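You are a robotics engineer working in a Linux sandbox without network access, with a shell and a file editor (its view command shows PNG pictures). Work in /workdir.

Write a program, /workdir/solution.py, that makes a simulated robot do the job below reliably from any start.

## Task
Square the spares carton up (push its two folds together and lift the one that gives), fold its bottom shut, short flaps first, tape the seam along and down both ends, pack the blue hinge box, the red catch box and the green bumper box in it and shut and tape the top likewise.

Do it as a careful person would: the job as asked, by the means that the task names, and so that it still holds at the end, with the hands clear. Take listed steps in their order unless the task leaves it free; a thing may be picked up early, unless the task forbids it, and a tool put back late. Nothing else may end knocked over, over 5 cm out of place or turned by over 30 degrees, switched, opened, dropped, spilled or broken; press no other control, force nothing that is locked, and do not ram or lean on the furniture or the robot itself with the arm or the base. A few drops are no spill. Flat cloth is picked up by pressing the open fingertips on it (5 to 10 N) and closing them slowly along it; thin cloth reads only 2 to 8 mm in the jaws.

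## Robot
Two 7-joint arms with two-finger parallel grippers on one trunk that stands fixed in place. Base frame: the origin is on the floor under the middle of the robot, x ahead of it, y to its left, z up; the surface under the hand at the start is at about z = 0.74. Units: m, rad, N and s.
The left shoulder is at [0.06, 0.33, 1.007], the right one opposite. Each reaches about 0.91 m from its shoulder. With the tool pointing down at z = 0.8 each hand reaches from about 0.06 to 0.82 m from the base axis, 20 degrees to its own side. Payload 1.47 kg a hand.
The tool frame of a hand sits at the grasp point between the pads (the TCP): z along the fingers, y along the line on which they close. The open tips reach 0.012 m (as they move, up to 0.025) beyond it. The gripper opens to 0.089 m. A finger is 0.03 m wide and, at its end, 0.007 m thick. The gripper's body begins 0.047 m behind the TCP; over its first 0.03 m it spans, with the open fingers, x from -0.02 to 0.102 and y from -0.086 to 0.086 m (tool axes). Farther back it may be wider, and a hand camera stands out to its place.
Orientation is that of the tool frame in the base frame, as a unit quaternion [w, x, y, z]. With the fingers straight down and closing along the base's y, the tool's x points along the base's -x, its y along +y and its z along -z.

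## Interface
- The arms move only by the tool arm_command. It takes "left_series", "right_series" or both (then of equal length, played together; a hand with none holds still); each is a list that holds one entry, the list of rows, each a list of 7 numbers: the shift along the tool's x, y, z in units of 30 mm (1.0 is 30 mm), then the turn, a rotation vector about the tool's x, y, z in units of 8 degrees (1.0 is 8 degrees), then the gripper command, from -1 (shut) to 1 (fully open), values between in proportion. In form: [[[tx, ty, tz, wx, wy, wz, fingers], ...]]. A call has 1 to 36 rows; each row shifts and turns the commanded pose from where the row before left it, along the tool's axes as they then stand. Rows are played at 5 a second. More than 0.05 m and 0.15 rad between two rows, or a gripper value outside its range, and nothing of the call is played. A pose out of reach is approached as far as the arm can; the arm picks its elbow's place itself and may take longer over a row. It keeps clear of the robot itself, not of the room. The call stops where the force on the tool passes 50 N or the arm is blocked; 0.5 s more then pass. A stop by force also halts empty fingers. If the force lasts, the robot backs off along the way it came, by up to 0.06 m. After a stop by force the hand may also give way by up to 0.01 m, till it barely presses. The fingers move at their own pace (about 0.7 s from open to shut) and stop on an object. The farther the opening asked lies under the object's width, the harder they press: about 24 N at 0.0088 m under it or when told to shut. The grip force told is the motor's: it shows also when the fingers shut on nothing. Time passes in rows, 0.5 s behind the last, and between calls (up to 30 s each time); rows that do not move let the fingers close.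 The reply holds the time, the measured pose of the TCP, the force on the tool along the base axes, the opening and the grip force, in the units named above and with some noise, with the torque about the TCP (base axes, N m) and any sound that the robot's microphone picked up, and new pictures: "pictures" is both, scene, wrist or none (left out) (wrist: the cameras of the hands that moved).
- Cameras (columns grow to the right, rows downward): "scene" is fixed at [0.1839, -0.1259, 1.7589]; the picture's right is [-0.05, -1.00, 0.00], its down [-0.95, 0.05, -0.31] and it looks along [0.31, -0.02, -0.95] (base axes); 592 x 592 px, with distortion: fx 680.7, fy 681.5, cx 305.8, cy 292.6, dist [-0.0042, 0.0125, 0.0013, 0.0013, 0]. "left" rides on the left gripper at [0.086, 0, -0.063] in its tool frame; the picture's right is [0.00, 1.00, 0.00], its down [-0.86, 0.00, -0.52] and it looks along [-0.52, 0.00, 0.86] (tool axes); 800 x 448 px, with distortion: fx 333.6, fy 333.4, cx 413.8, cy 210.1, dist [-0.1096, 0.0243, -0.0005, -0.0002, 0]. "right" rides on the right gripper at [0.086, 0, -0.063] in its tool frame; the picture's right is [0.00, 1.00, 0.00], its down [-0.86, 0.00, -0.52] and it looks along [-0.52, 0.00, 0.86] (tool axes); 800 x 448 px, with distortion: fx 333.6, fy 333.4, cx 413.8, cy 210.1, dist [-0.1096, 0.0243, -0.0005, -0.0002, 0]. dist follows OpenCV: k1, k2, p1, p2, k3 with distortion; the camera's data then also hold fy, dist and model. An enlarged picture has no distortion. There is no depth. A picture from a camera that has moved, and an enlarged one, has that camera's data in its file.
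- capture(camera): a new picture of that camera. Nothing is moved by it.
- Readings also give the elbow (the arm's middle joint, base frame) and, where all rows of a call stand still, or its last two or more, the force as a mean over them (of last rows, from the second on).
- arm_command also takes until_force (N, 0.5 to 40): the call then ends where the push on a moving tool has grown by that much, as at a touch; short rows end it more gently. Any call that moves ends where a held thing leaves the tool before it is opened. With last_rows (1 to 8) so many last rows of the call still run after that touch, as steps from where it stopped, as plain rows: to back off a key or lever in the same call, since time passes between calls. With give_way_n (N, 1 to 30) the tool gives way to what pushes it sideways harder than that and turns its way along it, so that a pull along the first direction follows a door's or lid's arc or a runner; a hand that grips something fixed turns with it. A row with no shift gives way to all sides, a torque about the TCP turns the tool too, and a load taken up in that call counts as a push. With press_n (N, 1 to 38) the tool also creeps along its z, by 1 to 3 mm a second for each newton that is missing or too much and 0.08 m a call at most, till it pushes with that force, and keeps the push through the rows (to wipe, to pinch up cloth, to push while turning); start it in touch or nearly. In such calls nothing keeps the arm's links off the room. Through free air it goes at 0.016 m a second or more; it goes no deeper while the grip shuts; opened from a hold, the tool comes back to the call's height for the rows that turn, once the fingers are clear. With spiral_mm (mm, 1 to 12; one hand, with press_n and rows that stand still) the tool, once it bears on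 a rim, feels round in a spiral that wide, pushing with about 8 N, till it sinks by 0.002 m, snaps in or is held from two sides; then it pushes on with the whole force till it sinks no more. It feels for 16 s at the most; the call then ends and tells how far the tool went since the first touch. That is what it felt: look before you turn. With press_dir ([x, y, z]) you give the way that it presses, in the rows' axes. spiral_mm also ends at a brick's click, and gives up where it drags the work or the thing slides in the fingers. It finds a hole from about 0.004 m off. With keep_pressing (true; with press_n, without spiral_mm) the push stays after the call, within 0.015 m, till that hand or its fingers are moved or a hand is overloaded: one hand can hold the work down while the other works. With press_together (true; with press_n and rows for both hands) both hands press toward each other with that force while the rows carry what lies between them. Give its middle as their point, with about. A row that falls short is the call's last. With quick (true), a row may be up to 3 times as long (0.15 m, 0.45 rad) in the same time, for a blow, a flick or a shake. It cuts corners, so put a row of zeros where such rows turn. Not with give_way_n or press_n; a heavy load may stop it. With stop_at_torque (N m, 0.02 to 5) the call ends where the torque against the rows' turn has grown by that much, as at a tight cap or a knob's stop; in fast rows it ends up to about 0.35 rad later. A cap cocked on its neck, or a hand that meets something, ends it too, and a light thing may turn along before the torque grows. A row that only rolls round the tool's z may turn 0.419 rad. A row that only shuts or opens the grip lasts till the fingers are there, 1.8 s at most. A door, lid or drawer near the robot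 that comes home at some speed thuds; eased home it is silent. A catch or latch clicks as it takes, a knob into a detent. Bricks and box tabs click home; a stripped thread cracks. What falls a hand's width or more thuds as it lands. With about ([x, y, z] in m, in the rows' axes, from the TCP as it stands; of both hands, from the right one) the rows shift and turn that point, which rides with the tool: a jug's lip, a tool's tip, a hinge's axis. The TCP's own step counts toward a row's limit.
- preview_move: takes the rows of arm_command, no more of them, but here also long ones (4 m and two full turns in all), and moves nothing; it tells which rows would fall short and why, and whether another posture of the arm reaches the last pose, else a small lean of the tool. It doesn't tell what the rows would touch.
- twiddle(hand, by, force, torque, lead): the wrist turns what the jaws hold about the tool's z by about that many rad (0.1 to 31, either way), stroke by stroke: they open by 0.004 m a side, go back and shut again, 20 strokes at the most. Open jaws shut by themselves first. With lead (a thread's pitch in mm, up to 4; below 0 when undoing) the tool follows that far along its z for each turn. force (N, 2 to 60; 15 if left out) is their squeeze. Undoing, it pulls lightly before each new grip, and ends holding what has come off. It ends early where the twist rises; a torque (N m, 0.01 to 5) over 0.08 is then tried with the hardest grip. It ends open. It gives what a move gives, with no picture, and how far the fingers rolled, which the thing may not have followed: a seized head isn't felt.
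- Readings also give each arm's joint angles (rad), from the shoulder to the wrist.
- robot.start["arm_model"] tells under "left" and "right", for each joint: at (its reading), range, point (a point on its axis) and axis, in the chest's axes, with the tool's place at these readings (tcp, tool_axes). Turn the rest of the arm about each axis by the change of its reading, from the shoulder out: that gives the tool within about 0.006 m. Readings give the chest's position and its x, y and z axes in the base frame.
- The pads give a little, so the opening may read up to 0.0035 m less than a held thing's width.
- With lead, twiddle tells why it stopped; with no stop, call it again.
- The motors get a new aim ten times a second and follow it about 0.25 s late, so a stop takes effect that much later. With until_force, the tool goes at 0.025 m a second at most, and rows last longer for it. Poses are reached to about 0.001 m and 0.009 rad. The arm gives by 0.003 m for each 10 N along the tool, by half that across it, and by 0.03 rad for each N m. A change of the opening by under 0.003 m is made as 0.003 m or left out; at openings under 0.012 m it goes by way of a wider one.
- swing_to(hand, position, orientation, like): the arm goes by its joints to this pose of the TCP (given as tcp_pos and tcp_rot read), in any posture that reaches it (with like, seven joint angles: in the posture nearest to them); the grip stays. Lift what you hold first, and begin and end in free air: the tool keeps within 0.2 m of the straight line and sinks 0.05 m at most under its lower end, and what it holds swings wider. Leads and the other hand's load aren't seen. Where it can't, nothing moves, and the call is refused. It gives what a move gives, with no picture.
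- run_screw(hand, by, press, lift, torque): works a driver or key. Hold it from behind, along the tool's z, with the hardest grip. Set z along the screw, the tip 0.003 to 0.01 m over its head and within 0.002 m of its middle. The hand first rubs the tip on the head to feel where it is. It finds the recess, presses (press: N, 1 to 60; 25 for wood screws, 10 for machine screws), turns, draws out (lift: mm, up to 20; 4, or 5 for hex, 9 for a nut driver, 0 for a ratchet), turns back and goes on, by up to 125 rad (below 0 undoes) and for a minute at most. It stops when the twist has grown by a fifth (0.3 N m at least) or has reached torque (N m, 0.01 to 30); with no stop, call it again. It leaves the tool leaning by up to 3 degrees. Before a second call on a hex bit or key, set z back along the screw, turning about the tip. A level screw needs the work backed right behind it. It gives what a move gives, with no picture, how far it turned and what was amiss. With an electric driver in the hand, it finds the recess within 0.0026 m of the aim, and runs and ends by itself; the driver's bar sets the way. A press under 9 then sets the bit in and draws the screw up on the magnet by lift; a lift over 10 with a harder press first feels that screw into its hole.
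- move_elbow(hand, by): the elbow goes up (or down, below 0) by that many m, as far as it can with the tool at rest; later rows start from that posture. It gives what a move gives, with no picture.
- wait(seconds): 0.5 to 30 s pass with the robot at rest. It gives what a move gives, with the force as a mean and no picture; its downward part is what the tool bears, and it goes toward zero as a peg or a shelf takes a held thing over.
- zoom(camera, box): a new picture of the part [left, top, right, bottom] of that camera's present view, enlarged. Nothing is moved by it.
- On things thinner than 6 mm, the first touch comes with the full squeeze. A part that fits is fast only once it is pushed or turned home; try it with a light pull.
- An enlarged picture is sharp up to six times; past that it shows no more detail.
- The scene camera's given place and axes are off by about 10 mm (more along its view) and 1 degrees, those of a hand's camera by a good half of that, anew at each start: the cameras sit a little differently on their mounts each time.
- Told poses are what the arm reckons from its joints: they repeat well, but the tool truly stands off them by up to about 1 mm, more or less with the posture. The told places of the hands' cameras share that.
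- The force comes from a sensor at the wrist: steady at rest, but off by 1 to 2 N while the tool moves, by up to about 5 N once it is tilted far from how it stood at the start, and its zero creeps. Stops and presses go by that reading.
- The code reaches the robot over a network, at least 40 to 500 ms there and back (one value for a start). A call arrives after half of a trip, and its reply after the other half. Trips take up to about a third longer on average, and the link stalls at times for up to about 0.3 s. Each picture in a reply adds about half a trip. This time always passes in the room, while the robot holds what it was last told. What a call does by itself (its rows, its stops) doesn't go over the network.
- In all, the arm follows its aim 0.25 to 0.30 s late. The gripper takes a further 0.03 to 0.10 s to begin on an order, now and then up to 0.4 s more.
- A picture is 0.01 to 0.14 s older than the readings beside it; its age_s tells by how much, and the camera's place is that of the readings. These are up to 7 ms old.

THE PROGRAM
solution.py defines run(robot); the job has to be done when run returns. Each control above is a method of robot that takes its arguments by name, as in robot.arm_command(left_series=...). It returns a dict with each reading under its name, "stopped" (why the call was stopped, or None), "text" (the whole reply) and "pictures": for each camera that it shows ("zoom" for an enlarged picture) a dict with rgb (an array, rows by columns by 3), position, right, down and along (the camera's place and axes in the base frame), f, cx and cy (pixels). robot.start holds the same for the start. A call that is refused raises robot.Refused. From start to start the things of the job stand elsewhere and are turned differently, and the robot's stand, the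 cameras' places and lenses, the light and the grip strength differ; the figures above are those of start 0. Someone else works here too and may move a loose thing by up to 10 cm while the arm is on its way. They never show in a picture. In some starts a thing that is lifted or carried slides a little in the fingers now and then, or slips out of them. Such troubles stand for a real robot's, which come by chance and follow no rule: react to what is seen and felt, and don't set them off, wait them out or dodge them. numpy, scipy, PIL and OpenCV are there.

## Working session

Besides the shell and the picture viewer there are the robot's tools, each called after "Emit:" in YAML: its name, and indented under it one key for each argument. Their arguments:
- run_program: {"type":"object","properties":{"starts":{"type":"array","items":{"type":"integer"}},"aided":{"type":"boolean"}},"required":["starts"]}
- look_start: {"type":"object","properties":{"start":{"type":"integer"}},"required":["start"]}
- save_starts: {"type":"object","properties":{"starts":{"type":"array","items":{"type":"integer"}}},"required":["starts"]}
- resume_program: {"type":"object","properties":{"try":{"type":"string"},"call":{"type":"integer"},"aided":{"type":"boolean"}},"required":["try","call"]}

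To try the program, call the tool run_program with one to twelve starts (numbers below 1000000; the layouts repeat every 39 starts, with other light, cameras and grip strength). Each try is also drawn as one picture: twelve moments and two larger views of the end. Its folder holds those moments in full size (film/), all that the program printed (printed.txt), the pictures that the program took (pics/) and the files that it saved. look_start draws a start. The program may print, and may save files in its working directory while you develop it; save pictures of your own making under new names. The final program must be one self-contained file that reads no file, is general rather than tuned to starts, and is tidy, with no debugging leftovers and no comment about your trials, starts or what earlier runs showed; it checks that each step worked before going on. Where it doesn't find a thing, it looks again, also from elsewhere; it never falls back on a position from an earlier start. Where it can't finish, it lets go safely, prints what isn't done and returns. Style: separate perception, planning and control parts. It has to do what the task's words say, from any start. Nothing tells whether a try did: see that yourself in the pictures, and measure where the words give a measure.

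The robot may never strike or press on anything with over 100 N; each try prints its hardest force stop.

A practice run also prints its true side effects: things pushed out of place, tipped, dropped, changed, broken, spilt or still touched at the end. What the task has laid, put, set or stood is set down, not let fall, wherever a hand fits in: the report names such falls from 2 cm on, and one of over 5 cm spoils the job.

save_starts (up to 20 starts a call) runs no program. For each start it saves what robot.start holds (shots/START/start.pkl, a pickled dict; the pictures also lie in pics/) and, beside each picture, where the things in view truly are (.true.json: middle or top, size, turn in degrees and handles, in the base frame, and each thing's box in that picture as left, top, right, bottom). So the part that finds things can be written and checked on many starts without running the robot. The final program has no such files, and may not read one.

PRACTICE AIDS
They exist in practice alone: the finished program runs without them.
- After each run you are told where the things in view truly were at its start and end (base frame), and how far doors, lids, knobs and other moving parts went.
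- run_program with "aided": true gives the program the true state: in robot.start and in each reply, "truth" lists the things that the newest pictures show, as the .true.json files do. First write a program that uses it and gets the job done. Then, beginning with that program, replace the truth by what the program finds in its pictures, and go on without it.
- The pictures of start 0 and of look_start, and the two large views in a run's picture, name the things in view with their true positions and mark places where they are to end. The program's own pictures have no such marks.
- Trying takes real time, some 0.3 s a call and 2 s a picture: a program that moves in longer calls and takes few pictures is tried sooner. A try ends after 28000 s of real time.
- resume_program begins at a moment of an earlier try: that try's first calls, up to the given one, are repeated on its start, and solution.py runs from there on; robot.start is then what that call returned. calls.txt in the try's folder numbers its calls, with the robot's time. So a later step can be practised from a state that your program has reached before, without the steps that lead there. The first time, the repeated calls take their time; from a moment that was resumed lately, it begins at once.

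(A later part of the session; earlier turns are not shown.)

```bash
cd /workdir; wc -l prog/*.py
```

```text
   172 prog/dev.py
   310 prog/p0_base.py
   414 prog/p1_perception.py
   471 prog/p2_planning.py
   210 prog/p3_control.py
   608 prog/p4_job.py
  2185 total
```

```bash
cd /workdir; cat prog/p4_job.py
```

```text
# ======================================================================================
# The job: knowing where things are
# ======================================================================================

class Scene:
    """Looks at the things on the table, and remembers where they were seen last."""

    def __init__(self, arms):
        self.arms = arms
        self.cameras = {hand: Camera() for hand in HANDS}
        self.carton = self.gun = None
        self.boxes = dict.fromkeys(BOX_SIZES)  # those that are not packed yet

    @property
    def safe_height(self):
        """A height at which the hands pass over the carton."""
        if not self.carton or self.carton.corner < rad(15):
            return 0.88
        return {LYING: 0.97, BOTTOM_UP: 1.05, UPRIGHT: 0.99}[self.carton.stance]

    def others(self, colour):
        return [box for box in self.boxes.values() if box.colour != colour]

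    def glance(self, *hands):
        """Pictures from where the hands are."""
        return [View(self.arms.picture(hand), self.cameras[hand], self.arms.pose(hand)) for hand in hands]

    def look(self, poses, hands=HANDS):
        self.arms.go_over({hand: poses[hand] for hand in hands}, self.safe_height)
        return self.glance(*hands)

    def search(self, name, find, views=(), hands=HANDS, least=0.42):
        """Finds a small thing in the views, or else by looking over the table from one place after another."""
        found = find(views)
        for ahead in (0.62, 0.74, 0.46):
            if found[1] < SURE:
                found = best_of([found, find(self.look(overviews(ahead), hands))])
        if found[1] < least:
            raise Failure(f"the {name} was nowhere to be seen")
        return found[0]

    def survey(self):
        """Finds the flat carton, calibrates the cameras on it, and finds the gun and the boxes."""
        for hand, pose in overviews(0.62).items():
            self.arms.swing(hand, pose)
        views = self.glance(*HANDS)
        for turn in np.radians([0, 15, -15]):
            middle = spot_flat_carton(views)[0].middle
            views += self.look(looks_at(middle, turn))
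            views += self.look(looks_at(middle, turn + rad(35), 0.2, 0.24))
            carton, support = find_flat_carton(views, list(self.cameras.values()))
            if support > SURE + 0.1:
                break
        else:
            raise Failure("the flat carton was nowhere to be seen")
        self.carton = carton
        views = [View(view.picture, view.camera, view.tool) for view in views]  # the fingers' places are known now
        self.gun = self.search("tape gun", find_gun, views)
        self.see_boxes(views)

    def find_box(self, colour, views):
        """Passes over the gun's red parts, and over what is in the carton."""
        circles = [(part.middle[:2], 0.05) for part in self.gun.blocks()]
        return find_box(views, colour, circles + [(self.carton.xy, 0.088)] * (self.carton.stance == UPRIGHT))

    def see_boxes(self, views):
        """Finds the boxes that are not known to be packed, on the table or else in the carton."""
        for colour in list(self.boxes):
            find = partial(self.find_box, colour)
            if self.carton.stance == UPRIGHT and find(views)[1] < SURE and shows_inside(views, self.carton, colour):
                del self.boxes[colour]
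            else:
                self.boxes[colour] = self.search(f"{colour} box", find, views)

    def see_box(self, colour, hand):
        """Looks at a box from where the hand is. Tells whether it lies about where it was thought to."""
        last, views = self.boxes[colour], self.glance(hand)
        box, support = find_box_again(views[0], last)
        if support < CERTAIN:
            box = self.search(f"{colour} box", lambda views: best_of([(box, support), self.find_box(colour, views)]), views)
        self.boxes[colour] = replace(box, heading=last.heading + wrap(box.heading - last.heading, pi))
        return box.is_at(last, 0.02, rad(15))

    def see_gun(self, pose):
        """Looks at the gun with the right hand at `pose`. Tells whether it lies about where it was thought to."""
        last = self.gun
        self.arms.go_over({"right": pose}, self.safe_height)
        self.arms.move({"right": pose})
        self.gun = self.search("tape gun", find_gun, self.glance("right"), ("right",), least=0.25)
        return self.gun.is_at(last, 0.02, rad(10))

    def see_gun_hold(self):
        """The right hand's pose in the axes of the gun that it holds, or None if the gun does not show."""
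        hold, support = find_gun_hold(self.glance("right")[0], GUN_HOLD)
        return hold if support > SURE else None

    def see_carton(self, *guesses, hands=HANDS, views=()):
        """Finds the carton, as it was or like one of the guesses, in the views or else from one place after another."""
        guesses = [*guesses, self.carton]
        self.carton = guesses[0]
        found = find_carton(views, guesses) if views else (None, 0.0)
        for turn, out, up in ((0.0, 0.27, 0.33), (rad(35), 0.27, 0.36), (rad(10), 0.2, 0.42)):
            if found[1] < SURE:
                views = self.look(looks_at(self.carton.middle, turn, out, up), hands)
                found = find_carton(views, guesses)
        if found[1] < SURE:
            raise Failure("the carton could not be made out")
        self.carton = found[0]
        return views

    def see_flaps(self, angles, **options):
        """Finds the standing carton, whose upper flaps should be at these angles in degrees now."""
        return self.see_carton(replace(self.carton, flaps=np.r_[np.radians(angles), self.carton.flaps[4:]]), **options)

    def see_tape(self):
        """Tells whether the carton's upper end is shut, with tape along the seam and down both ends."""
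        views = self.see_flaps([90, 90, 90, 90])
        views += self.look(looks_at(self.carton.middle, rad(55), 0.27, 0.3), ("right",))
        return min(self.carton.flaps[[0, 2]]) > rad(75) and min(find_tape(views, self.carton)) > 0.7


# ======================================================================================
# The job: its steps
# ======================================================================================

class Job:
    """The steps. Each starts from what has been seen, checks what it did, and may be run again after a failure."""

    def __init__(self, robot):
        self.arms = Arms(robot)
        self.scene = Scene(self.arms)
        self.gun_home = None
        self.taken_from = {}  # the pose in which a hand gripped the box that it holds

    @property
    def carton(self):
        return self.scene.carton

    def steps(self):
        return [("finding the things", self.scene.survey),
                ("squaring the carton", self.square_carton),
                ("shutting and taping the bottom", partial(self.seal, BOTTOM_UP)),
                ("turning the carton over", partial(self.bring_carton, UPRIGHT)),
                ("packing the boxes", self.pack),
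                ("shutting and taping the top", partial(self.seal, UPRIGHT)),
                ("taking the hands away", partial(self.step_aside, *HANDS))]

    def persist(self, step, tries=4):
        """Runs a step; after a failure lets go, looks at everything anew and runs it again."""
        for tried in range(1, tries + 1):
            try:
                if tried > 1 and self.scene.gun:
                    self.scene.see_boxes(self.scene.see_carton() + self.scene.look(overviews(0.62)))
                return step()
            except Failure:
                self.let_go()
                if tried == tries:
                    raise

    def let_go(self):
        """Lifts the hands clear, and puts what they hold back where it came from."""
        arms = self.arms
        with suppress(Failure):
            arms.rise(HANDS, 1.0, speed=0.06)
        for hand, pose in self.taken_from.items():
            with suppress(Failure):
                if hand in arms.loads:
                    self.put_box(hand, pose)
        self.taken_from.clear()
        with suppress(Failure):
            if self.gun_home:
                self.return_gun()

    def go_over(self, goals):
        self.arms.go_over(goals, self.scene.safe_height)

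    def step_aside(self, *hands):
        away = {hand: ASIDE[hand] for hand in hands if not self.arms.aim[hand].is_near(ASIDE[hand], 0.05, 1.0)}
        if away:
            self.go_over(away)

    # ---- moving boxes

    def hover(self, hand, pose):
        if not self.arms.aim[hand].is_near(pose, 0.02, 0.2):
            self.step_aside(*(other for other in HANDS if other != hand))
            self.go_over({hand: pose.opened(OPEN)})
            self.arms.move({hand: pose.opened(OPEN)})

    def hover_at_box(self, colour, hand, pose):
        """Takes the hand to `pose` above a box. Tells whether the box still lies there."""
        self.hover(hand, pose)
        if not self.scene.see_box(colour, hand):
            return False
        self.hover(hand, pose)  # it may have had to look from elsewhere
        return True

    def pick_box(self, colour, grasp):
        """Takes the box and lifts it. Tells whether that worked."""
        arms, scene, hand = self.arms, self.scene, grasp.hand
        for least_support in (SURE, 0.0):  # if it lay right after all, the last look was dazzled
            if not self.hover_at_box(colour, hand, grasp.pose(scene.boxes[colour]).moved(Z * HOVER)):
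                break
            box = scene.boxes[colour]
            pose = grasp.pose(box)
            arms.move({hand: pose.moved(Z * (grasp.depth + 0.02))})
            if (not arms.touch({hand: [pose, pose]}, force=5.0)
                    and find_box_again(scene.glance(hand)[0], box)[1] >= least_support
                    and arms.grip(hand, grasp.width(box))):
                self.taken_from[hand] = pose
                arms.attempt({hand: arms.aim[hand].moved(Z * 0.05)}, speed=0.1)
                return hand in arms.loads
            arms.release(hand, pose.gap)
            arms.move({hand: [pose.moved(Z * 0.045), pose.moved(Z * HOVER).opened(OPEN)]})
        return False

    def put_box(self, hand, pose):
        """Sets the box that the hand holds down on the table."""
        self.go_over({hand: pose.opened(None)})
        self.arms.move({hand: pose.moved(Z * 0.045).opened(None)})
        self.arms.set_down(hand, pose, pose.gap)
        self.arms.move({hand: [pose.moved(Z * 0.045), pose.moved(Z * HOVER).opened(OPEN)]})

    def park_box(self, colour):
        """Tries to move a box to a free place beside the work. Tells whether there was a way to try."""
        box, others = self.scene.boxes[colour], self.scene.others(colour)
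        grasp = moving_grasp(box, others, self.arms.models)
        place = grasp and parking(box, grasp, others, self.carton, self.arms.models)
        if place and self.pick_box(colour, grasp):
            self.put_box(grasp.hand, grasp.pose(place))
            self.scene.boxes[colour] = place
            self.scene.see_box(colour, grasp.hand)
        return bool(place)

    def pull_box(self, colour):
        """Draws a box that cannot be gripped where it lies toward the robot, under the fingertips."""
        arms, box = self.arms, self.scene.boxes[colour]
        hand = min(HANDS, key=lambda hand: norm(arms.models[hand].shoulder[:2] - box.xy))
        if self.hover_at_box(colour, hand, pull_path(box, arms.models[hand])[0].moved(Z * 0.06).backed(0.05)):
            start, end = pull_path(self.scene.boxes[colour], arms.models[hand])
            arms.move({hand: [start.moved(Z * 0.03), start.moved(Z * 0.004)]}, speed=0.06)
            arms.push({hand: [(-Z, 6.0)]}, most=0.025)
            arms.move({hand: end.moved(arms.aim[hand].p - start.p)}, speed=0.06)
            arms.move({hand: [end.moved(Z * 0.03), end.moved(Z * 0.06).backed(0.05).opened(OPEN)]})
            self.scene.see_box(colour, hand)

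    def park_boxes(self, is_due):
        """Parks the boxes for which `is_due` holds, as far as there is room; one that hems them in may go first."""
        scene, models = self.scene, self.arms.models
        for _ in range(10):
            due = sorted(filter(is_due, scene.boxes.values()), key=lambda box: box.xy[0])
            far = [box for box in due if not moving_grasp(box, [], models)]
            neighbours = (other for box in due if not moving_grasp(box, scene.others(box.colour), models)
                          for other in scene.others(box.colour) if distance_between(box, other) < 0.04)
            if far:
                self.pull_box(far[0].colour)
            elif not any(self.park_box(box.colour) for box in itertools.chain(due, neighbours)):
                return
            if self.arms.aim["right"].p[1] > 0:
                self.step_aside("right")

    def is_unhandy(self, box):
        return not packing_grasp(box, self.scene.others(box.colour), self.arms.models)

    # ---- squaring

    def square_carton(self):
        for _ in range(12):
            if self.carton.corner > rad(76):
                return
            self.park_boxes(lambda box: in_the_way(box, self.carton))
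            flat = self.carton.corner < rad(15)
            if not self.carton.is_at(FOR_SQUARING, 0.025 if flat else 0.045, rad(7 if flat else 10)):
                self.slide_carton(next_slide(self.carton))
            elif flat:
                self.park_boxes(lambda box: in_the_way(box, self.carton) or self.is_unhandy(box))
                self.lift_fold()
            else:
                self.bend_past_square()
        raise Failure("the carton did not come square")

    def slide_carton(self, goal):
        arms, carton = self.arms, self.carton
        paths = drag_path(carton, goal)
        starts = {hand: path[0] for hand, path in paths.items()}
        self.go_over(starts)
        arms.move(shifted(starts, Z * (0.04 + WIDTH * sin(carton.corner))))
        free = arms.forces()
        arms.approach(shifted(starts, Z * 0.006), force=12.0)
        arms.push({hand: [(-Z, 9.0)] for hand in HANDS}, most=0.03, free=free)
        arms.move({hand: [pose.at_height(arms.aim[hand].p[2]) for pose in path] for hand, path in paths.items()},
                  speed=0.08)
        self.scene.see_carton(replace(goal, corner=carton.corner))

    def lift_fold(self):
        """Pushes the two folds together and lifts the one that gives."""
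        arms, carton = self.arms, self.carton
        starts = {"left": at_fold(carton, "left", rad(8), 0.012), "right": at_fold(carton, "right", rad(17), 0.012)}
        self.go_over(starts)
        arms.move(shifted(starts, Z * 0.045))
        arms.approach(shifted(starts, Z * 0.003))
        free = arms.forces()
        arms.push({hand: [(-Z, 3.0)] for hand in HANDS}, most=0.015)
        resting = dict(arms.aim)
        arms.push({hand: [(-SIDE[hand] * carton.along, 32.0), (-Z, 3.0)] for hand in HANDS}, most=0.06, free=free)
        squeeze = sum((resting[hand].p - arms.aim[hand].p) @ carton.along * SIDE[hand] - 0.012 for hand in HANDS) / 2
< truncated lines 309-324 >
...t fingertip has to pass the overhanging fold
        self.go_over(apart)
        arms.move(shifted(apart, Z * 0.05), speed=0.1)
        arms.approach(together([apart, parted(seats, carton, 0.004)]))
        arms.push({hand: [(-SIDE[hand] * carton.along, 2.3)] for hand in HANDS}, most=0.025)
        carton = replace(carton, xy=carton.xy + sum(arms.aim[hand].p - seats[hand].p for hand in HANDS)[:2] / 2)
        self.scene.carton = replace(carton, corner=rad(85))
        arms.move(sweep(partial(on_folds, carton), carton.corner + rad(5), rad(108)), speed=0.045)
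        arms.move({"left": [arms.aim["left"].moved(Z * up - carton.along * out)
                            for out, up in ((0.04, 0.04), (0.11, 0.08))]})
        arms.move({"right": [straddle(carton, corner, 0.003) for corner in np.radians([116, 124, 130, 135])]}, speed=0.04)
        arms.wait(3)
        arms.move({"right": [straddle(carton, corner, 0.0) for corner in np.radians([125, 115, 105, 95])]
                   + [straddle(carton, corner, -0.006).moved(carton.along * 0.005) for corner in np.radians([85, 72])]},
                  speed=0.06)
        self.scene.see_carton()

    # ---- turning

    def bring_carton(self, stance):
        """Stands the carton at the place for taping."""
        for _ in range(6):
            if self.carton.is_at(replace(FOR_TAPING, stance=stance), 0.025, rad(7)):
                return
            self.carry(*next_carry(self.carton, stance))
        raise Failure(f"the carton could not be stood {stance}")

    def carry(self, goal, rolls):
        """Clamps the carton by its ends and sets it down as `goal`, the hands rolling from one angle to the other."""
        arms, carton = self.arms, self.carton
        touching = clamp(carton.middle, carton.heading, rolls[0])
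        self.go_over(parted(touching, carton, 0.06))
        arms.move(shifted(parted(touching, carton, 0.06), Z * 0.03), speed=0.1)
        arms.approach(together([parted(touching, carton, distance) for distance in (0.03, 0.004)]))
        arms.push({hand: [(-SIDE[hand] * carton.along, 11.0)] for hand in HANDS}, most=0.025)
        spread = (arms.aim["right"].p - touching["right"].p) @ carton.along
        arms.attempt(carry_path(carton, goal, rolls, spread), speed=0.1)
        held = {hand: arms.aim[hand] for hand in HANDS}
        lowest = clamp(goal.middle - Z * 0.008, goal.heading, rolls[1], spread)["left"].p[2]
        arms.attempt(shifted(held, Z * (lowest - held["left"].p[2])), speed=0.015, hold=0, until_force=2.5)
        outward = unit(held["right"].p - held["left"].p)
        arms.move({hand: arms.aim[hand].moved(SIDE[hand] * outward * 0.035) for hand in HANDS}, speed=0.05)
        self.scene.see_carton(goal)

    # ---- shutting and taping

    def seal(self, stance):
        """Folds the upper end shut and tapes it."""
        self.bring_carton(stance)
        if min(self.carton.flaps[[0, 2]]) > rad(75) and self.scene.see_tape():
            return
        for _ in range(3):
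            if min(self.carton.flaps[[1, 3]]) < rad(82) and max(self.carton.flaps[[0, 2]]) < rad(20):
                self.fold_short_flaps()
        free = self.fold_long_flaps()
        self.pick_gun()
        self.tape(free)
        self.return_gun()
        if not self.scene.see_tape():
            raise Failure("the tape does not run along the seam and down both ends")

    def fold_short_flaps(self):
        """Bends them far into the carton and holds them there, so that they spring back only to level."""
        arms, carton = self.arms, self.carton
        poses_at = partial(on_short_flaps, carton)
        first = min(carton.flaps[[1, 3]]) - rad(25)
        self.go_over(poses_at(first))
        arms.approach(poses_at(first))
        arms.move(sweep(poses_at, first, rad(149)), speed=0.05)
        arms.wait(15)
        arms.move(sweep(poses_at, rad(149), rad(65)), speed=0.08)
        self.scene.see_flaps(np.degrees(carton.flaps[:4]) * [1, 0, 1, 0] + [0, 85, 0, 85])

    def fold_long_flaps(self):
        """Folds them down, and leaves the left hand holding its one. Returns what the hands felt when free."""
        arms, carton = self.arms, self.carton
        poses_at = partial(on_long_flaps, carton)
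        first = min(carton.flaps[[0, 2]]) - rad(22)
        behind = {hand: pose.backed(0.06) for hand, pose in poses_at(first).items()}
        self.go_over(behind)
        arms.move(behind)
        arms.approach(poses_at(first))
        free = arms.forces()
        if arms.touch(sweep(poses_at, first, max(first, rad(60))), force=13.0):
            arms.move(together([poses_at(first), behind]), speed=0.05)
            raise Failure("the long flaps jammed")
        arms.move(sweep(poses_at, max(first, rad(60)), rad(93)), speed=0.04)
        arms.push({"right": [(-Z, 12.0)]}, most=0.02, free=free)
        nearer = sweep(partial(poses_at, radius=0.026), rad(25), rad(90))  # leaves the seam free for the gun
        arms.move({"left": sweep(poses_at, rad(90), rad(35))["left"] + nearer["left"]}, speed=0.06)
        arms.push({"left": [(-Z, 16.0)]}, most=0.03, free=free)
        arms.move({"right": sweep(poses_at, rad(90), rad(40))["right"]}, speed=0.08)
        self.hold_flap(free)
        self.scene.see_flaps([90, 90, 55, 90], hands=("right",))
        if self.carton.flaps[0] < rad(75):
            raise Failure("the left hand does not hold its flap down")
        return free

    def hold_flap(self, free):
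        self.arms.push({"left": [(-Z, 20.0), (self.carton.across, 0.0)]}, most=0.03, free=free)

    def pick_gun(self):
        arms = self.arms
        for _ in range(4):
            if not self.scene.see_gun(above_gun(self.scene.gun)):
                continue
            gun = self.scene.gun
            pose = gun.place.then(GUN_HOLD).opened(GUN_GAP)
            arms.move({"right": pose.moved(Z * 0.05)})
            if not arms.touch({"right": [pose, pose]}, force=5.0) and arms.grip("right", GUN_HANDLE_WIDTH):
                hold = self.scene.see_gun_hold()
                if hold and hold.is_near(GUN_HOLD, 0.008, rad(6)):
                    self.gun_home = self.gun_home or gun
                    arms.move({"right": arms.aim["right"].moved(Z * 0.10)}, speed=0.08)
                    return
            arms.release("right", GUN_GAP)
            arms.move({"right": pose.moved(Z * 0.10)})
        raise Failure("the tape gun could not be gripped")

    def return_gun(self):
        """Lays the gun where it came from, and makes sure that it lies there."""
        arms, scene, home = self.arms, self.scene, self.gun_home
        if "right" in arms.loads:
            if arms.aim["right"].p[2] > home.place.p[2] + 0.13:
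                arms.travel({"right": carrying_pose(self.carton)})
            pose = home.place.then(scene.see_gun_hold() or GUN_HOLD)
            arms.travel({"right": pose.moved(Z * 0.10)})
            arms.move({"right": pose.moved(Z * 0.02)}, speed=0.08)
            arms.set_down("right", pose, GUN_GAP)
            arms.move({"right": arms.aim["right"].moved(Z * 0.08)})
        elif self.carton.xy[1] < FOR_TURNING.xy[1] - 0.05:  # it has fallen: the hand needs room beside it
            scene.see_carton()
            self.carry(replace(FOR_TURNING, stance=self.carton.stance, flaps=self.carton.flaps), np.radians([15, 15]))
        scene.gun = home
        for _ in range(10):
            if not scene.see_gun(gun_overview(scene.gun)):
                continue
            if scene.gun.is_at(home, 0.03, rad(15)):
                self.gun_home = None
                return
            self.lead_gun(next(filter(arms.models["right"].follows, rescue_paths(scene.gun, home)), None))
        raise Failure("the tape gun could not be put back")

    def lead_gun(self, path):
        """Grips the handle of the fallen gun at the start of the path, and lets go of it at its end."""
        if not path:
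            raise Failure("the tape gun lies out of reach")
        arms, start = self.arms, path[0].opened(GUN_GAP)
        self.go_over({"right": start})
        arms.touch({"right": [start, start]}, force=5.0)
        if arms.aim["right"].is_near(start, 0.01, 0.1) and arms.grip("right", GUN_HANDLE_WIDTH):
            arms.attempt({"right": path}, speed=0.08, spin=0.5)
        arms.release("right", GUN_GAP)
        arms.attempt({"right": arms.aim["right"].backed(0.04)}, speed=0.08)

    def tape(self, free):
        """Tapes the seam with the gun in the right hand, then takes both hands off the carton."""
        arms = self.arms
        arms.travel({"right": carrying_pose(self.carton)})
        hold = self.scene.see_gun_hold()
        if not hold or not hold.is_near(GUN_HOLD, 0.02, rad(12)):
            raise Failure("the tape gun has slipped in the fingers")
        self.hold_flap(free)
        try:
            self.lay_tape(hold)
        finally:
            arms.rise(("right",), carrying_pose(self.carton).p[2], speed=0.06)
            arms.travel({"right": carrying_pose(self.carton)})
            arms.move({"left": arms.aim["left"].moved(Z * 0.04)}, speed=0.05)

    def lay_tape(self, hold):
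        """Rolls up the far end, along the seam and down the near end, and cuts the tape there."""
        arms, carton = self.arms, self.carton
        end = LENGTH / 2 + CARD + ROLLER_RADIUS

        def go(*stations, speed):
            """Takes the roller through stations: along the seam, up from it, and the gun's tilt in degrees."""
            arms.move({"right": [taping_pose(carton, hold, along, up, rad(tilt)) for along, up, tilt in stations]},
                      speed=speed, spin=0.4)

        def press(way, force, free=None):
            """Presses the roller on the carton, and tells how far it had to go."""
            before = arms.aim["right"].p
            arms.push({"right": [(way, force)]}, most=0.035, free=free, give=0.0009)
            return (arms.aim["right"].p - before) @ way

        go((-end - 0.015, 0.07, 20), speed=0.15)
        go((-end - 0.015, 0.0, 8), (-end - 0.012, -0.03, 2), (-end - 0.005, -0.044, 0), speed=0.08)
        wall = -end - 0.005 + press(carton.along, 5.0)
        felt = (arms.pose("right").then(hold.inverse()).apply(GUN_ROLLER) - carton.top) @ carton.along
        go((wall, -0.005, 6), speed=0.03)
        carton = replace(carton, xy=carton.xy + carton.along[:2] * np.clip(felt + end - 0.002, -0.008, 0.008))
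        go((-end - 0.006, 0.0, 8), (-end - 0.006, 0.065, 20), (-0.089, 0.065, 20), speed=0.08)
        free = arms.forces()
        go((-0.089, 0.014, 20), speed=0.04)  # the roller brings the right-hand flap down
        top = 0.014 - press(-Z, 10.0, free)
        go((-0.05, top, 27), (0.0, top, 38), speed=0.035)
        top -= press(-Z, 7.5, free)  # the gun gives more as it tilts
        go((0.05, top, 50), speed=0.035)
        top -= press(-Z, 6.0, free)
        go((0.094, top - 0.001, 58), speed=0.035)
        go((0.105, 0.018, 58), (end + 0.01, 0.012, 58), (end + 0.012, -0.008, 58), speed=0.05)
        wall = end + 0.012 - press(-carton.along, 6.0)
        go((wall, -0.043, 58), speed=0.03)
        go((end + 0.01, -0.042, 58), (end + 0.02, -0.04, 30), speed=0.05)  # tilted so, the blade meets the wall
        press(-carton.along, 4.0)
        go((end + 0.045, -0.02, 30), (end + 0.045, 0.07, 20), speed=0.08)

    # ---- packing

    def pack(self):
        for _ in range(12):
            if not self.scene.boxes:
                return
            self.bring_carton(UPRIGHT)
            if max(self.carton.flaps[[0, 2]]) > rad(-30):
                self.splay_long_flaps()
                continue
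            # A box that lies on its side goes last, into the middle, where the short flaps pass over it.
            colour = min(self.scene.boxes, key=lambda colour: self.scene.boxes[colour].size[2] > 0.039)
            self.park_boxes(lambda box: box.colour == colour and self.is_unhandy(box))
            self.step_aside("right")
            if len(self.scene.boxes) == 1:
                self.spread_boxes()
            self.pack_box(colour)
        raise Failure(f"these boxes are not in the carton: {', '.join(self.scene.boxes)}")

    def splay_long_flaps(self):
        """Bends them outward, to make room for the hand."""
        arms, carton = self.arms, self.carton
        poses_at = partial(inside_long_flaps, carton)
        first = max(carton.flaps[[0, 2]]) + rad(20)
        self.go_over(poses_at(first))
        arms.approach(poses_at(first))
        arms.move(sweep(poses_at, first, rad(-92)), speed=0.05)
        arms.wait(5)
        arms.move(sweep(poses_at, rad(-92), rad(-20)), speed=0.08)
        self.scene.see_flaps([-48, 0, -48, 0])

    def spread_boxes(self):
        """Pushes the first two boxes to the carton's ends."""
        arms, pose = self.arms, spreading_pose(self.carton)
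        self.go_over({"left": pose})
        arms.move({"left": pose.moved(Z * 0.11)}, speed=0.06)
        arms.approach({"left": pose}, force=4.0)
        arms.move({"left": [pose.opened(gap) for gap in (0.03, 0.045, 0.058, 0.068, 0.068)]})
        arms.release("left", 0.055)
        arms.move({"left": arms.aim["left"].moved(Z * 0.2)})

    def pack_box(self, colour):
        arms, scene = self.arms, self.scene
        grasp = packing_grasp(scene.boxes[colour], scene.others(colour), arms.models)
        if not grasp:
            raise Failure(f"the {colour} box lies where it cannot be taken")
        if not self.pick_box(colour, grasp):
            return
        box = scene.boxes[colour]
        above, pose = packing_path(self.carton, grasp, box, SLOTS[-len(scene.boxes)])
        self.go_over({"left": above})
        arms.move({"left": above})
        if not arms.touch({"left": pose.moved(Z * 0.01)}, force=5.0):
            arms.touch({"left": pose.moved(-Z * 0.012)}, force=2.5, speed=0.015)
        if arms.aim["left"].p[2] > pose.p[2] + 0.02:
            arms.move({"left": above}, speed=0.06)
            raise Failure(f"the {colour} box did not go down to the carton's floor")
        arms.release("left", box.size[1] + 0.006)
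        arms.move({"left": [arms.aim["left"].backed(0.03), above]}, speed=0.06)
        flaps = self.carton.flaps
        views = scene.see_carton(views=scene.glance("left"))
        scene.carton = replace(self.carton, flaps=flaps)  # their angles do not show well from straight above
        if not shows_inside(views, self.carton, colour):
            raise Failure(f"the {colour} box is not seen in the carton")
        del scene.boxes[colour]


def run(robot):
    job = Job(robot)
    steps = job.steps()
    for i, (name, step) in enumerate(steps):
        try:
            job.persist(step)
        except Failure as failure:
            print(f"Stopped while {name}: {failure}. Not done: {', '.join(name for name, _ in steps[i:])}.")
            return
    print("The carton is packed, and taped at the bottom and the top.")
```

```bash
cd /workdir; sed -n 300,330p prog/p4_job.py; cat prog/p3_control.py
```

```text
        starts = {"left": at_fold(carton, "left", rad(8), 0.012), "right": at_fold(carton, "right", rad(17), 0.012)}
        self.go_over(starts)
        arms.move(shifted(starts, Z * 0.045))
        arms.approach(shifted(starts, Z * 0.003))
        free = arms.forces()
        arms.push({hand: [(-Z, 3.0)] for hand in HANDS}, most=0.015)
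        resting = dict(arms.aim)
        arms.push({hand: [(-SIDE[hand] * carton.along, 32.0), (-Z, 3.0)] for hand in HANDS}, most=0.06, free=free)
        squeeze = sum((resting[hand].p - arms.aim[hand].p) @ carton.along * SIDE[hand] - 0.012 for hand in HANDS) / 2
        lift = partial(lift_path, carton, parted(arms.aim, carton, squeeze))
        arms.move(lift(squeeze, np.radians([4, 7, 10])), speed=0.012)
        arms.move(lift(squeeze, np.radians([15, 25, 40])), speed=0.03)
        if (arms.forces()["right"] - free["right"]) @ carton.along < 11.0:  # more: it rises in one piece, still flat
            arms.move(lift(squeeze, np.radians([50, 60, 68])), speed=0.04)
            arms.move(lift(0.0, np.radians([55, 40, 30])), speed=0.08)
        else:
            arms.move(lift(0.0, np.radians([25, 10, 3])), speed=0.05)
        arms.move(parted({hand: arms.aim[hand] for hand in HANDS}, carton, 0.02))
        self.scene.see_carton(replace(carton, corner=rad(27)))

    def bend_past_square(self):
        """Pushes the lifted fold over so far that the carton is square once it has sprung back."""
        arms, carton = self.arms, self.carton
        seats = on_folds(carton, carton.corner)
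        apart = parted(seats, carton, 0.022)  # the right fingertip has to pass the overhanging fold
        self.go_over(apart)
        arms.move(shifted(apart, Z * 0.05), speed=0.1)
        arms.approach(together([apart, parted(seats, carton, 0.004)]))
        arms.push({hand: [(-SIDE[hand] * carton.along, 2.3)] for hand in HANDS}, most=0.025)
        carton = replace(carton, xy=carton.xy + sum(arms.aim[hand].p - seats[hand].p for hand in HANDS)[:2] / 2)
        self.scene.carton = replace(carton, corner=rad(85))


# ======================================================================================
# Control
# ======================================================================================

ROW_SECONDS, ROW_SHIFT, ROW_TURN, MOST_ROWS = 0.2, 0.03, rad(8), 36
TOUCHED, BLOCKED, TOO_FAR, DROPPED = "met something", "was blocked", "could not reach", "lost what it held"


class Arms:
    """Moves the two hands along paths given in the base frame, and keeps the latest readings."""

    def __init__(self, robot):
        self.robot = robot
        self.readings = dict(robot.start)
        self.models = {hand: ArmModel(robot.start, hand) for hand in HANDS}
        self.aim = {hand: self.pose(hand) for hand in HANDS}
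        self.loads = {}  # the width of what a hand holds

    # ---- readings

    def _note(self, reply):
        self.readings.update(reply)
        return reply

    def pose(self, hand):
        w, x, y, z = self.readings[hand + "_tcp_rot"]
        return Pose(np.array(self.readings[hand + "_tcp_pos"]), Rotation.from_quat([x, y, z, w]).as_matrix(),
                    min(self.readings[hand + "_finger_gap"], OPEN))

    def forces(self):
        return {hand: np.array(self.readings[hand + "_ft_force"]) for hand in HANDS}

    def joints(self, hand):
        return np.array(self.readings[hand + "_joint angles"])

    def picture(self, hand):
        return self._note(self.robot.capture(camera=hand))["pictures"][hand]

    def wait(self, seconds):
        self._note(self.robot.wait(seconds=seconds))

    # ---- playing rows

    def _settle(self, *hands):
        """Takes the measured poses as the commanded ones, as the robot does after a stop."""
        for hand in hands:
            self.aim[hand] = self.pose(hand).opened(self.aim[hand].gap)

    def _rows(self, hand, poses):
        rows = []
        for pose in poses:
            last = self.aim[hand]
            self.aim[hand] = pose = pose.opened(last.gap if pose.gap is None else pose.gap)
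            shift = last.R.T @ (pose.p - last.p) / ROW_SHIFT
            turn = rotation_vector(last.R.T @ pose.R) / ROW_TURN
            rows.append([*shift.tolist(), *turn.tolist(), float(np.clip(2 * pose.gap / OPEN - 1, -1, 1))])
        return rows

    def _lost_a_load(self):
        before = len(self.loads)
        self.loads = {hand: width for hand, width in self.loads.items() if self.pose(hand).gap > width / 2}
        return len(self.loads) < before

    def _play(self, paths, **options):
        """Plays one pose a row. Returns None, or why it ended early."""
        row, count = 0, len(next(iter(paths.values())))
        while row < count:
            series = {hand + "_series": [self._rows(hand, path[row:row + MOST_ROWS])] for hand, path in paths.items()}
            reply = self._note(self.robot.arm_command(pictures="none", **series, **options))
            stopped, too_far = reply["stopped"], "out of reach" in reply["text"]
            self._settle(*(HANDS if stopped else paths if too_far else ()))
            if self._lost_a_load():
                return DROPPED
            if not stopped:
                if too_far:
                    return TOO_FAR
                row += MOST_ROWS
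            elif "left the tool" in stopped:  # also told when fingers merely cease to press on something
                row += max(int(re.search(r"row (\d+)", stopped).group(1)) - 1, 0)
            else:
                return TOUCHED if "as much as was asked" in stopped else BLOCKED
        return None

    # ---- moves

    def attempt(self, paths, speed=0.15, spin=0.6, hold=1, **options):
        """Goes through each hand's waypoints, the hands in step. Returns None, or why it ended early."""
        paths = {hand: path if isinstance(path, list) else [path] for hand, path in paths.items()}
        rows = {hand: [] for hand in paths}
        here = {hand: self.aim[hand] for hand in paths}
        for i in range(max(map(len, paths.values()))):
            there = {hand: path[min(i, len(path) - 1)] for hand, path in paths.items()}
            turns = {hand: rotation_vector(here[hand].R.T @ there[hand].R) for hand in paths}
            seconds = max(max(norm(there[hand].p - here[hand].p) / speed, norm(turns[hand]) / spin) for hand in paths)
            steps = max(1, math.ceil(seconds / ROW_SECONDS))
            for hand in paths:
                a, b = here[hand], there[hand]
                rows[hand] += [Pose(a.p + (b.p - a.p) * s, a.R @ rotation(turns[hand] * s), b.gap)
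                               for s in np.arange(1, steps + 1) / steps]
            here = there
        return self._play({hand: path + path[-1:] * hold for hand, path in rows.items()}, **options)

    def move(self, paths, **options):
        """As `attempt`, for paths that have to be followed to their end."""
        why = self.attempt(paths, **options)
        if why:
            raise Failure(f"a hand {why}")

    def approach(self, paths, force=7.0):
        """Goes slowly along paths that should be free, but are not if something has been moved."""
        self.move(paths, speed=0.025, until_force=force)

    def touch(self, paths, force=3.0, speed=0.025):
        """Goes along the paths until a hand meets something. Tells whether one did."""
        why = self.attempt(paths, speed=speed, hold=0, until_force=force)
        if why in (TOO_FAR, DROPPED):
            raise Failure(f"a hand {why}")
        return why is not None

    def push(self, wanted, most, free=None, give=0.0006):
        """Shifts the hands in short steps until each pushes as wanted: {hand: [(direction, force), ...]}.

        No hand goes farther than `most`. `free` is what the hands felt before they touched,
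        and `give` about how far they yield for each newton.
        """
        free, start = free or self.forces(), dict(self.aim)
        pushes = [(hand, way, force) for hand in wanted for way, force in wanted[hand]]
        slack = np.array([0.8 + 0.06 * force for _, _, force in pushes])
        gains, last = np.full(len(pushes), give), np.zeros(len(pushes))
        for _ in range(20):
            missing = np.array([force + (self.forces()[hand] - free[hand]) @ way for hand, way, force in pushes])
            steps = np.clip(missing * gains, -0.006, 0.006) * (abs(missing) > slack)
            gains[steps * last < 0] /= 3
            last = np.where(steps == 0, last, steps)
            if abs(steps).max() < 0.0003:
                return
            goals = {hand: self.aim[hand] for hand in wanted}
            for (hand, way, _), step in zip(pushes, steps):
                goals[hand] = goals[hand].moved(way * step)
            if any(norm(goals[hand].p - start[hand].p) > most for hand in wanted):
                break
            self.move(goals, speed=0.03)
        if np.any(missing > 2 * slack):
            raise Failure("a hand found nothing to push on")

    def grip(self, hand, width):
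        """Shuts the jaws. Tells whether they hold something of this width."""
        self._play({hand: [self.aim[hand].opened(SHUT)] * 3})
        if abs(self.pose(hand).gap - width) < 0.005:
            self.loads[hand] = width
        return hand in self.loads

    def release(self, hand, gap):
        self.loads.pop(hand, None)
        self._play({hand: [self.aim[hand].opened(gap)] * 3})

    def set_down(self, hand, pose, gap):
        """Lowers what the hand holds from just above `pose` until it stands, and opens the jaws to `gap`."""
        self.touch({hand: pose.moved(-Z * 0.012).opened(None)}, force=2.5, speed=0.015)
        self.release(hand, gap)

    # ---- through free air

    def rise(self, hands, height, speed=0.2):
        """Lifts those of the hands that are lower straight up to `height`, as far as their reach allows."""
        low = {hand: self.models[hand].within_reach(self.aim[hand].at_height(height))
               for hand in hands if self.aim[hand].p[2] < height - 0.005}
        why = low and self.attempt(low, speed=speed, hold=0)
        if why in (BLOCKED, DROPPED):
            raise Failure(f"a hand {why}")

    def travel(self, goals):
        """Goes straight to the goals, each wrist turning the way round that its joints allow."""
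        planned = {hand: self.models[hand].posture(goal, self.joints(hand))[0] for hand, goal in goals.items()}
        paths = {hand: self.models[hand].transit(self.aim[hand], goal, self.joints(hand), planned[hand])
                 for hand, goal in goals.items()}
        why = TOO_FAR
        if all(paths.values()):
            count = max(map(len, paths.values()))
            why = self._play({hand: path + path[-1:] * (count + 2 - len(path)) for hand, path in paths.items()})
        if why in (BLOCKED, DROPPED):
            raise Failure(f"a hand {why}")
        for hand, goal in goals.items():
            if why:
                self.swing(hand, goal)
            elif hand not in self.loads and is_contorted(self.joints(hand), planned[hand]):
                with suppress(Failure):
                    self.swing(hand, goal)
            self._settle(hand)

    def go_over(self, goals, height):
        """Rises to `height`, and travels at no less to above the goals."""
        self.rise(goals, height)
        self.travel({hand: self.models[hand].within_reach(goal.at_height(max(goal.p[2], height)))
                     for hand, goal in goals.items()})

    def swing(self, hand, goal):
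        """Goes to `goal` by the joints, into the arm's usual posture."""
        x, y, z, w = Rotation.from_matrix(goal.R).as_quat().tolist()
        like, _ = self.models[hand].posture(goal)
        try:
            self._note(self.robot.swing_to(hand=hand, position=goal.p.tolist(), orientation=[w, x, y, z],
                                           like=like.tolist()))
        except self.robot.Refused as refusal:
            raise Failure(f"the {hand} arm found no way ({refusal})") from None
        self._settle(hand)
        self.move({hand: goal})
        self._settle(hand)
```

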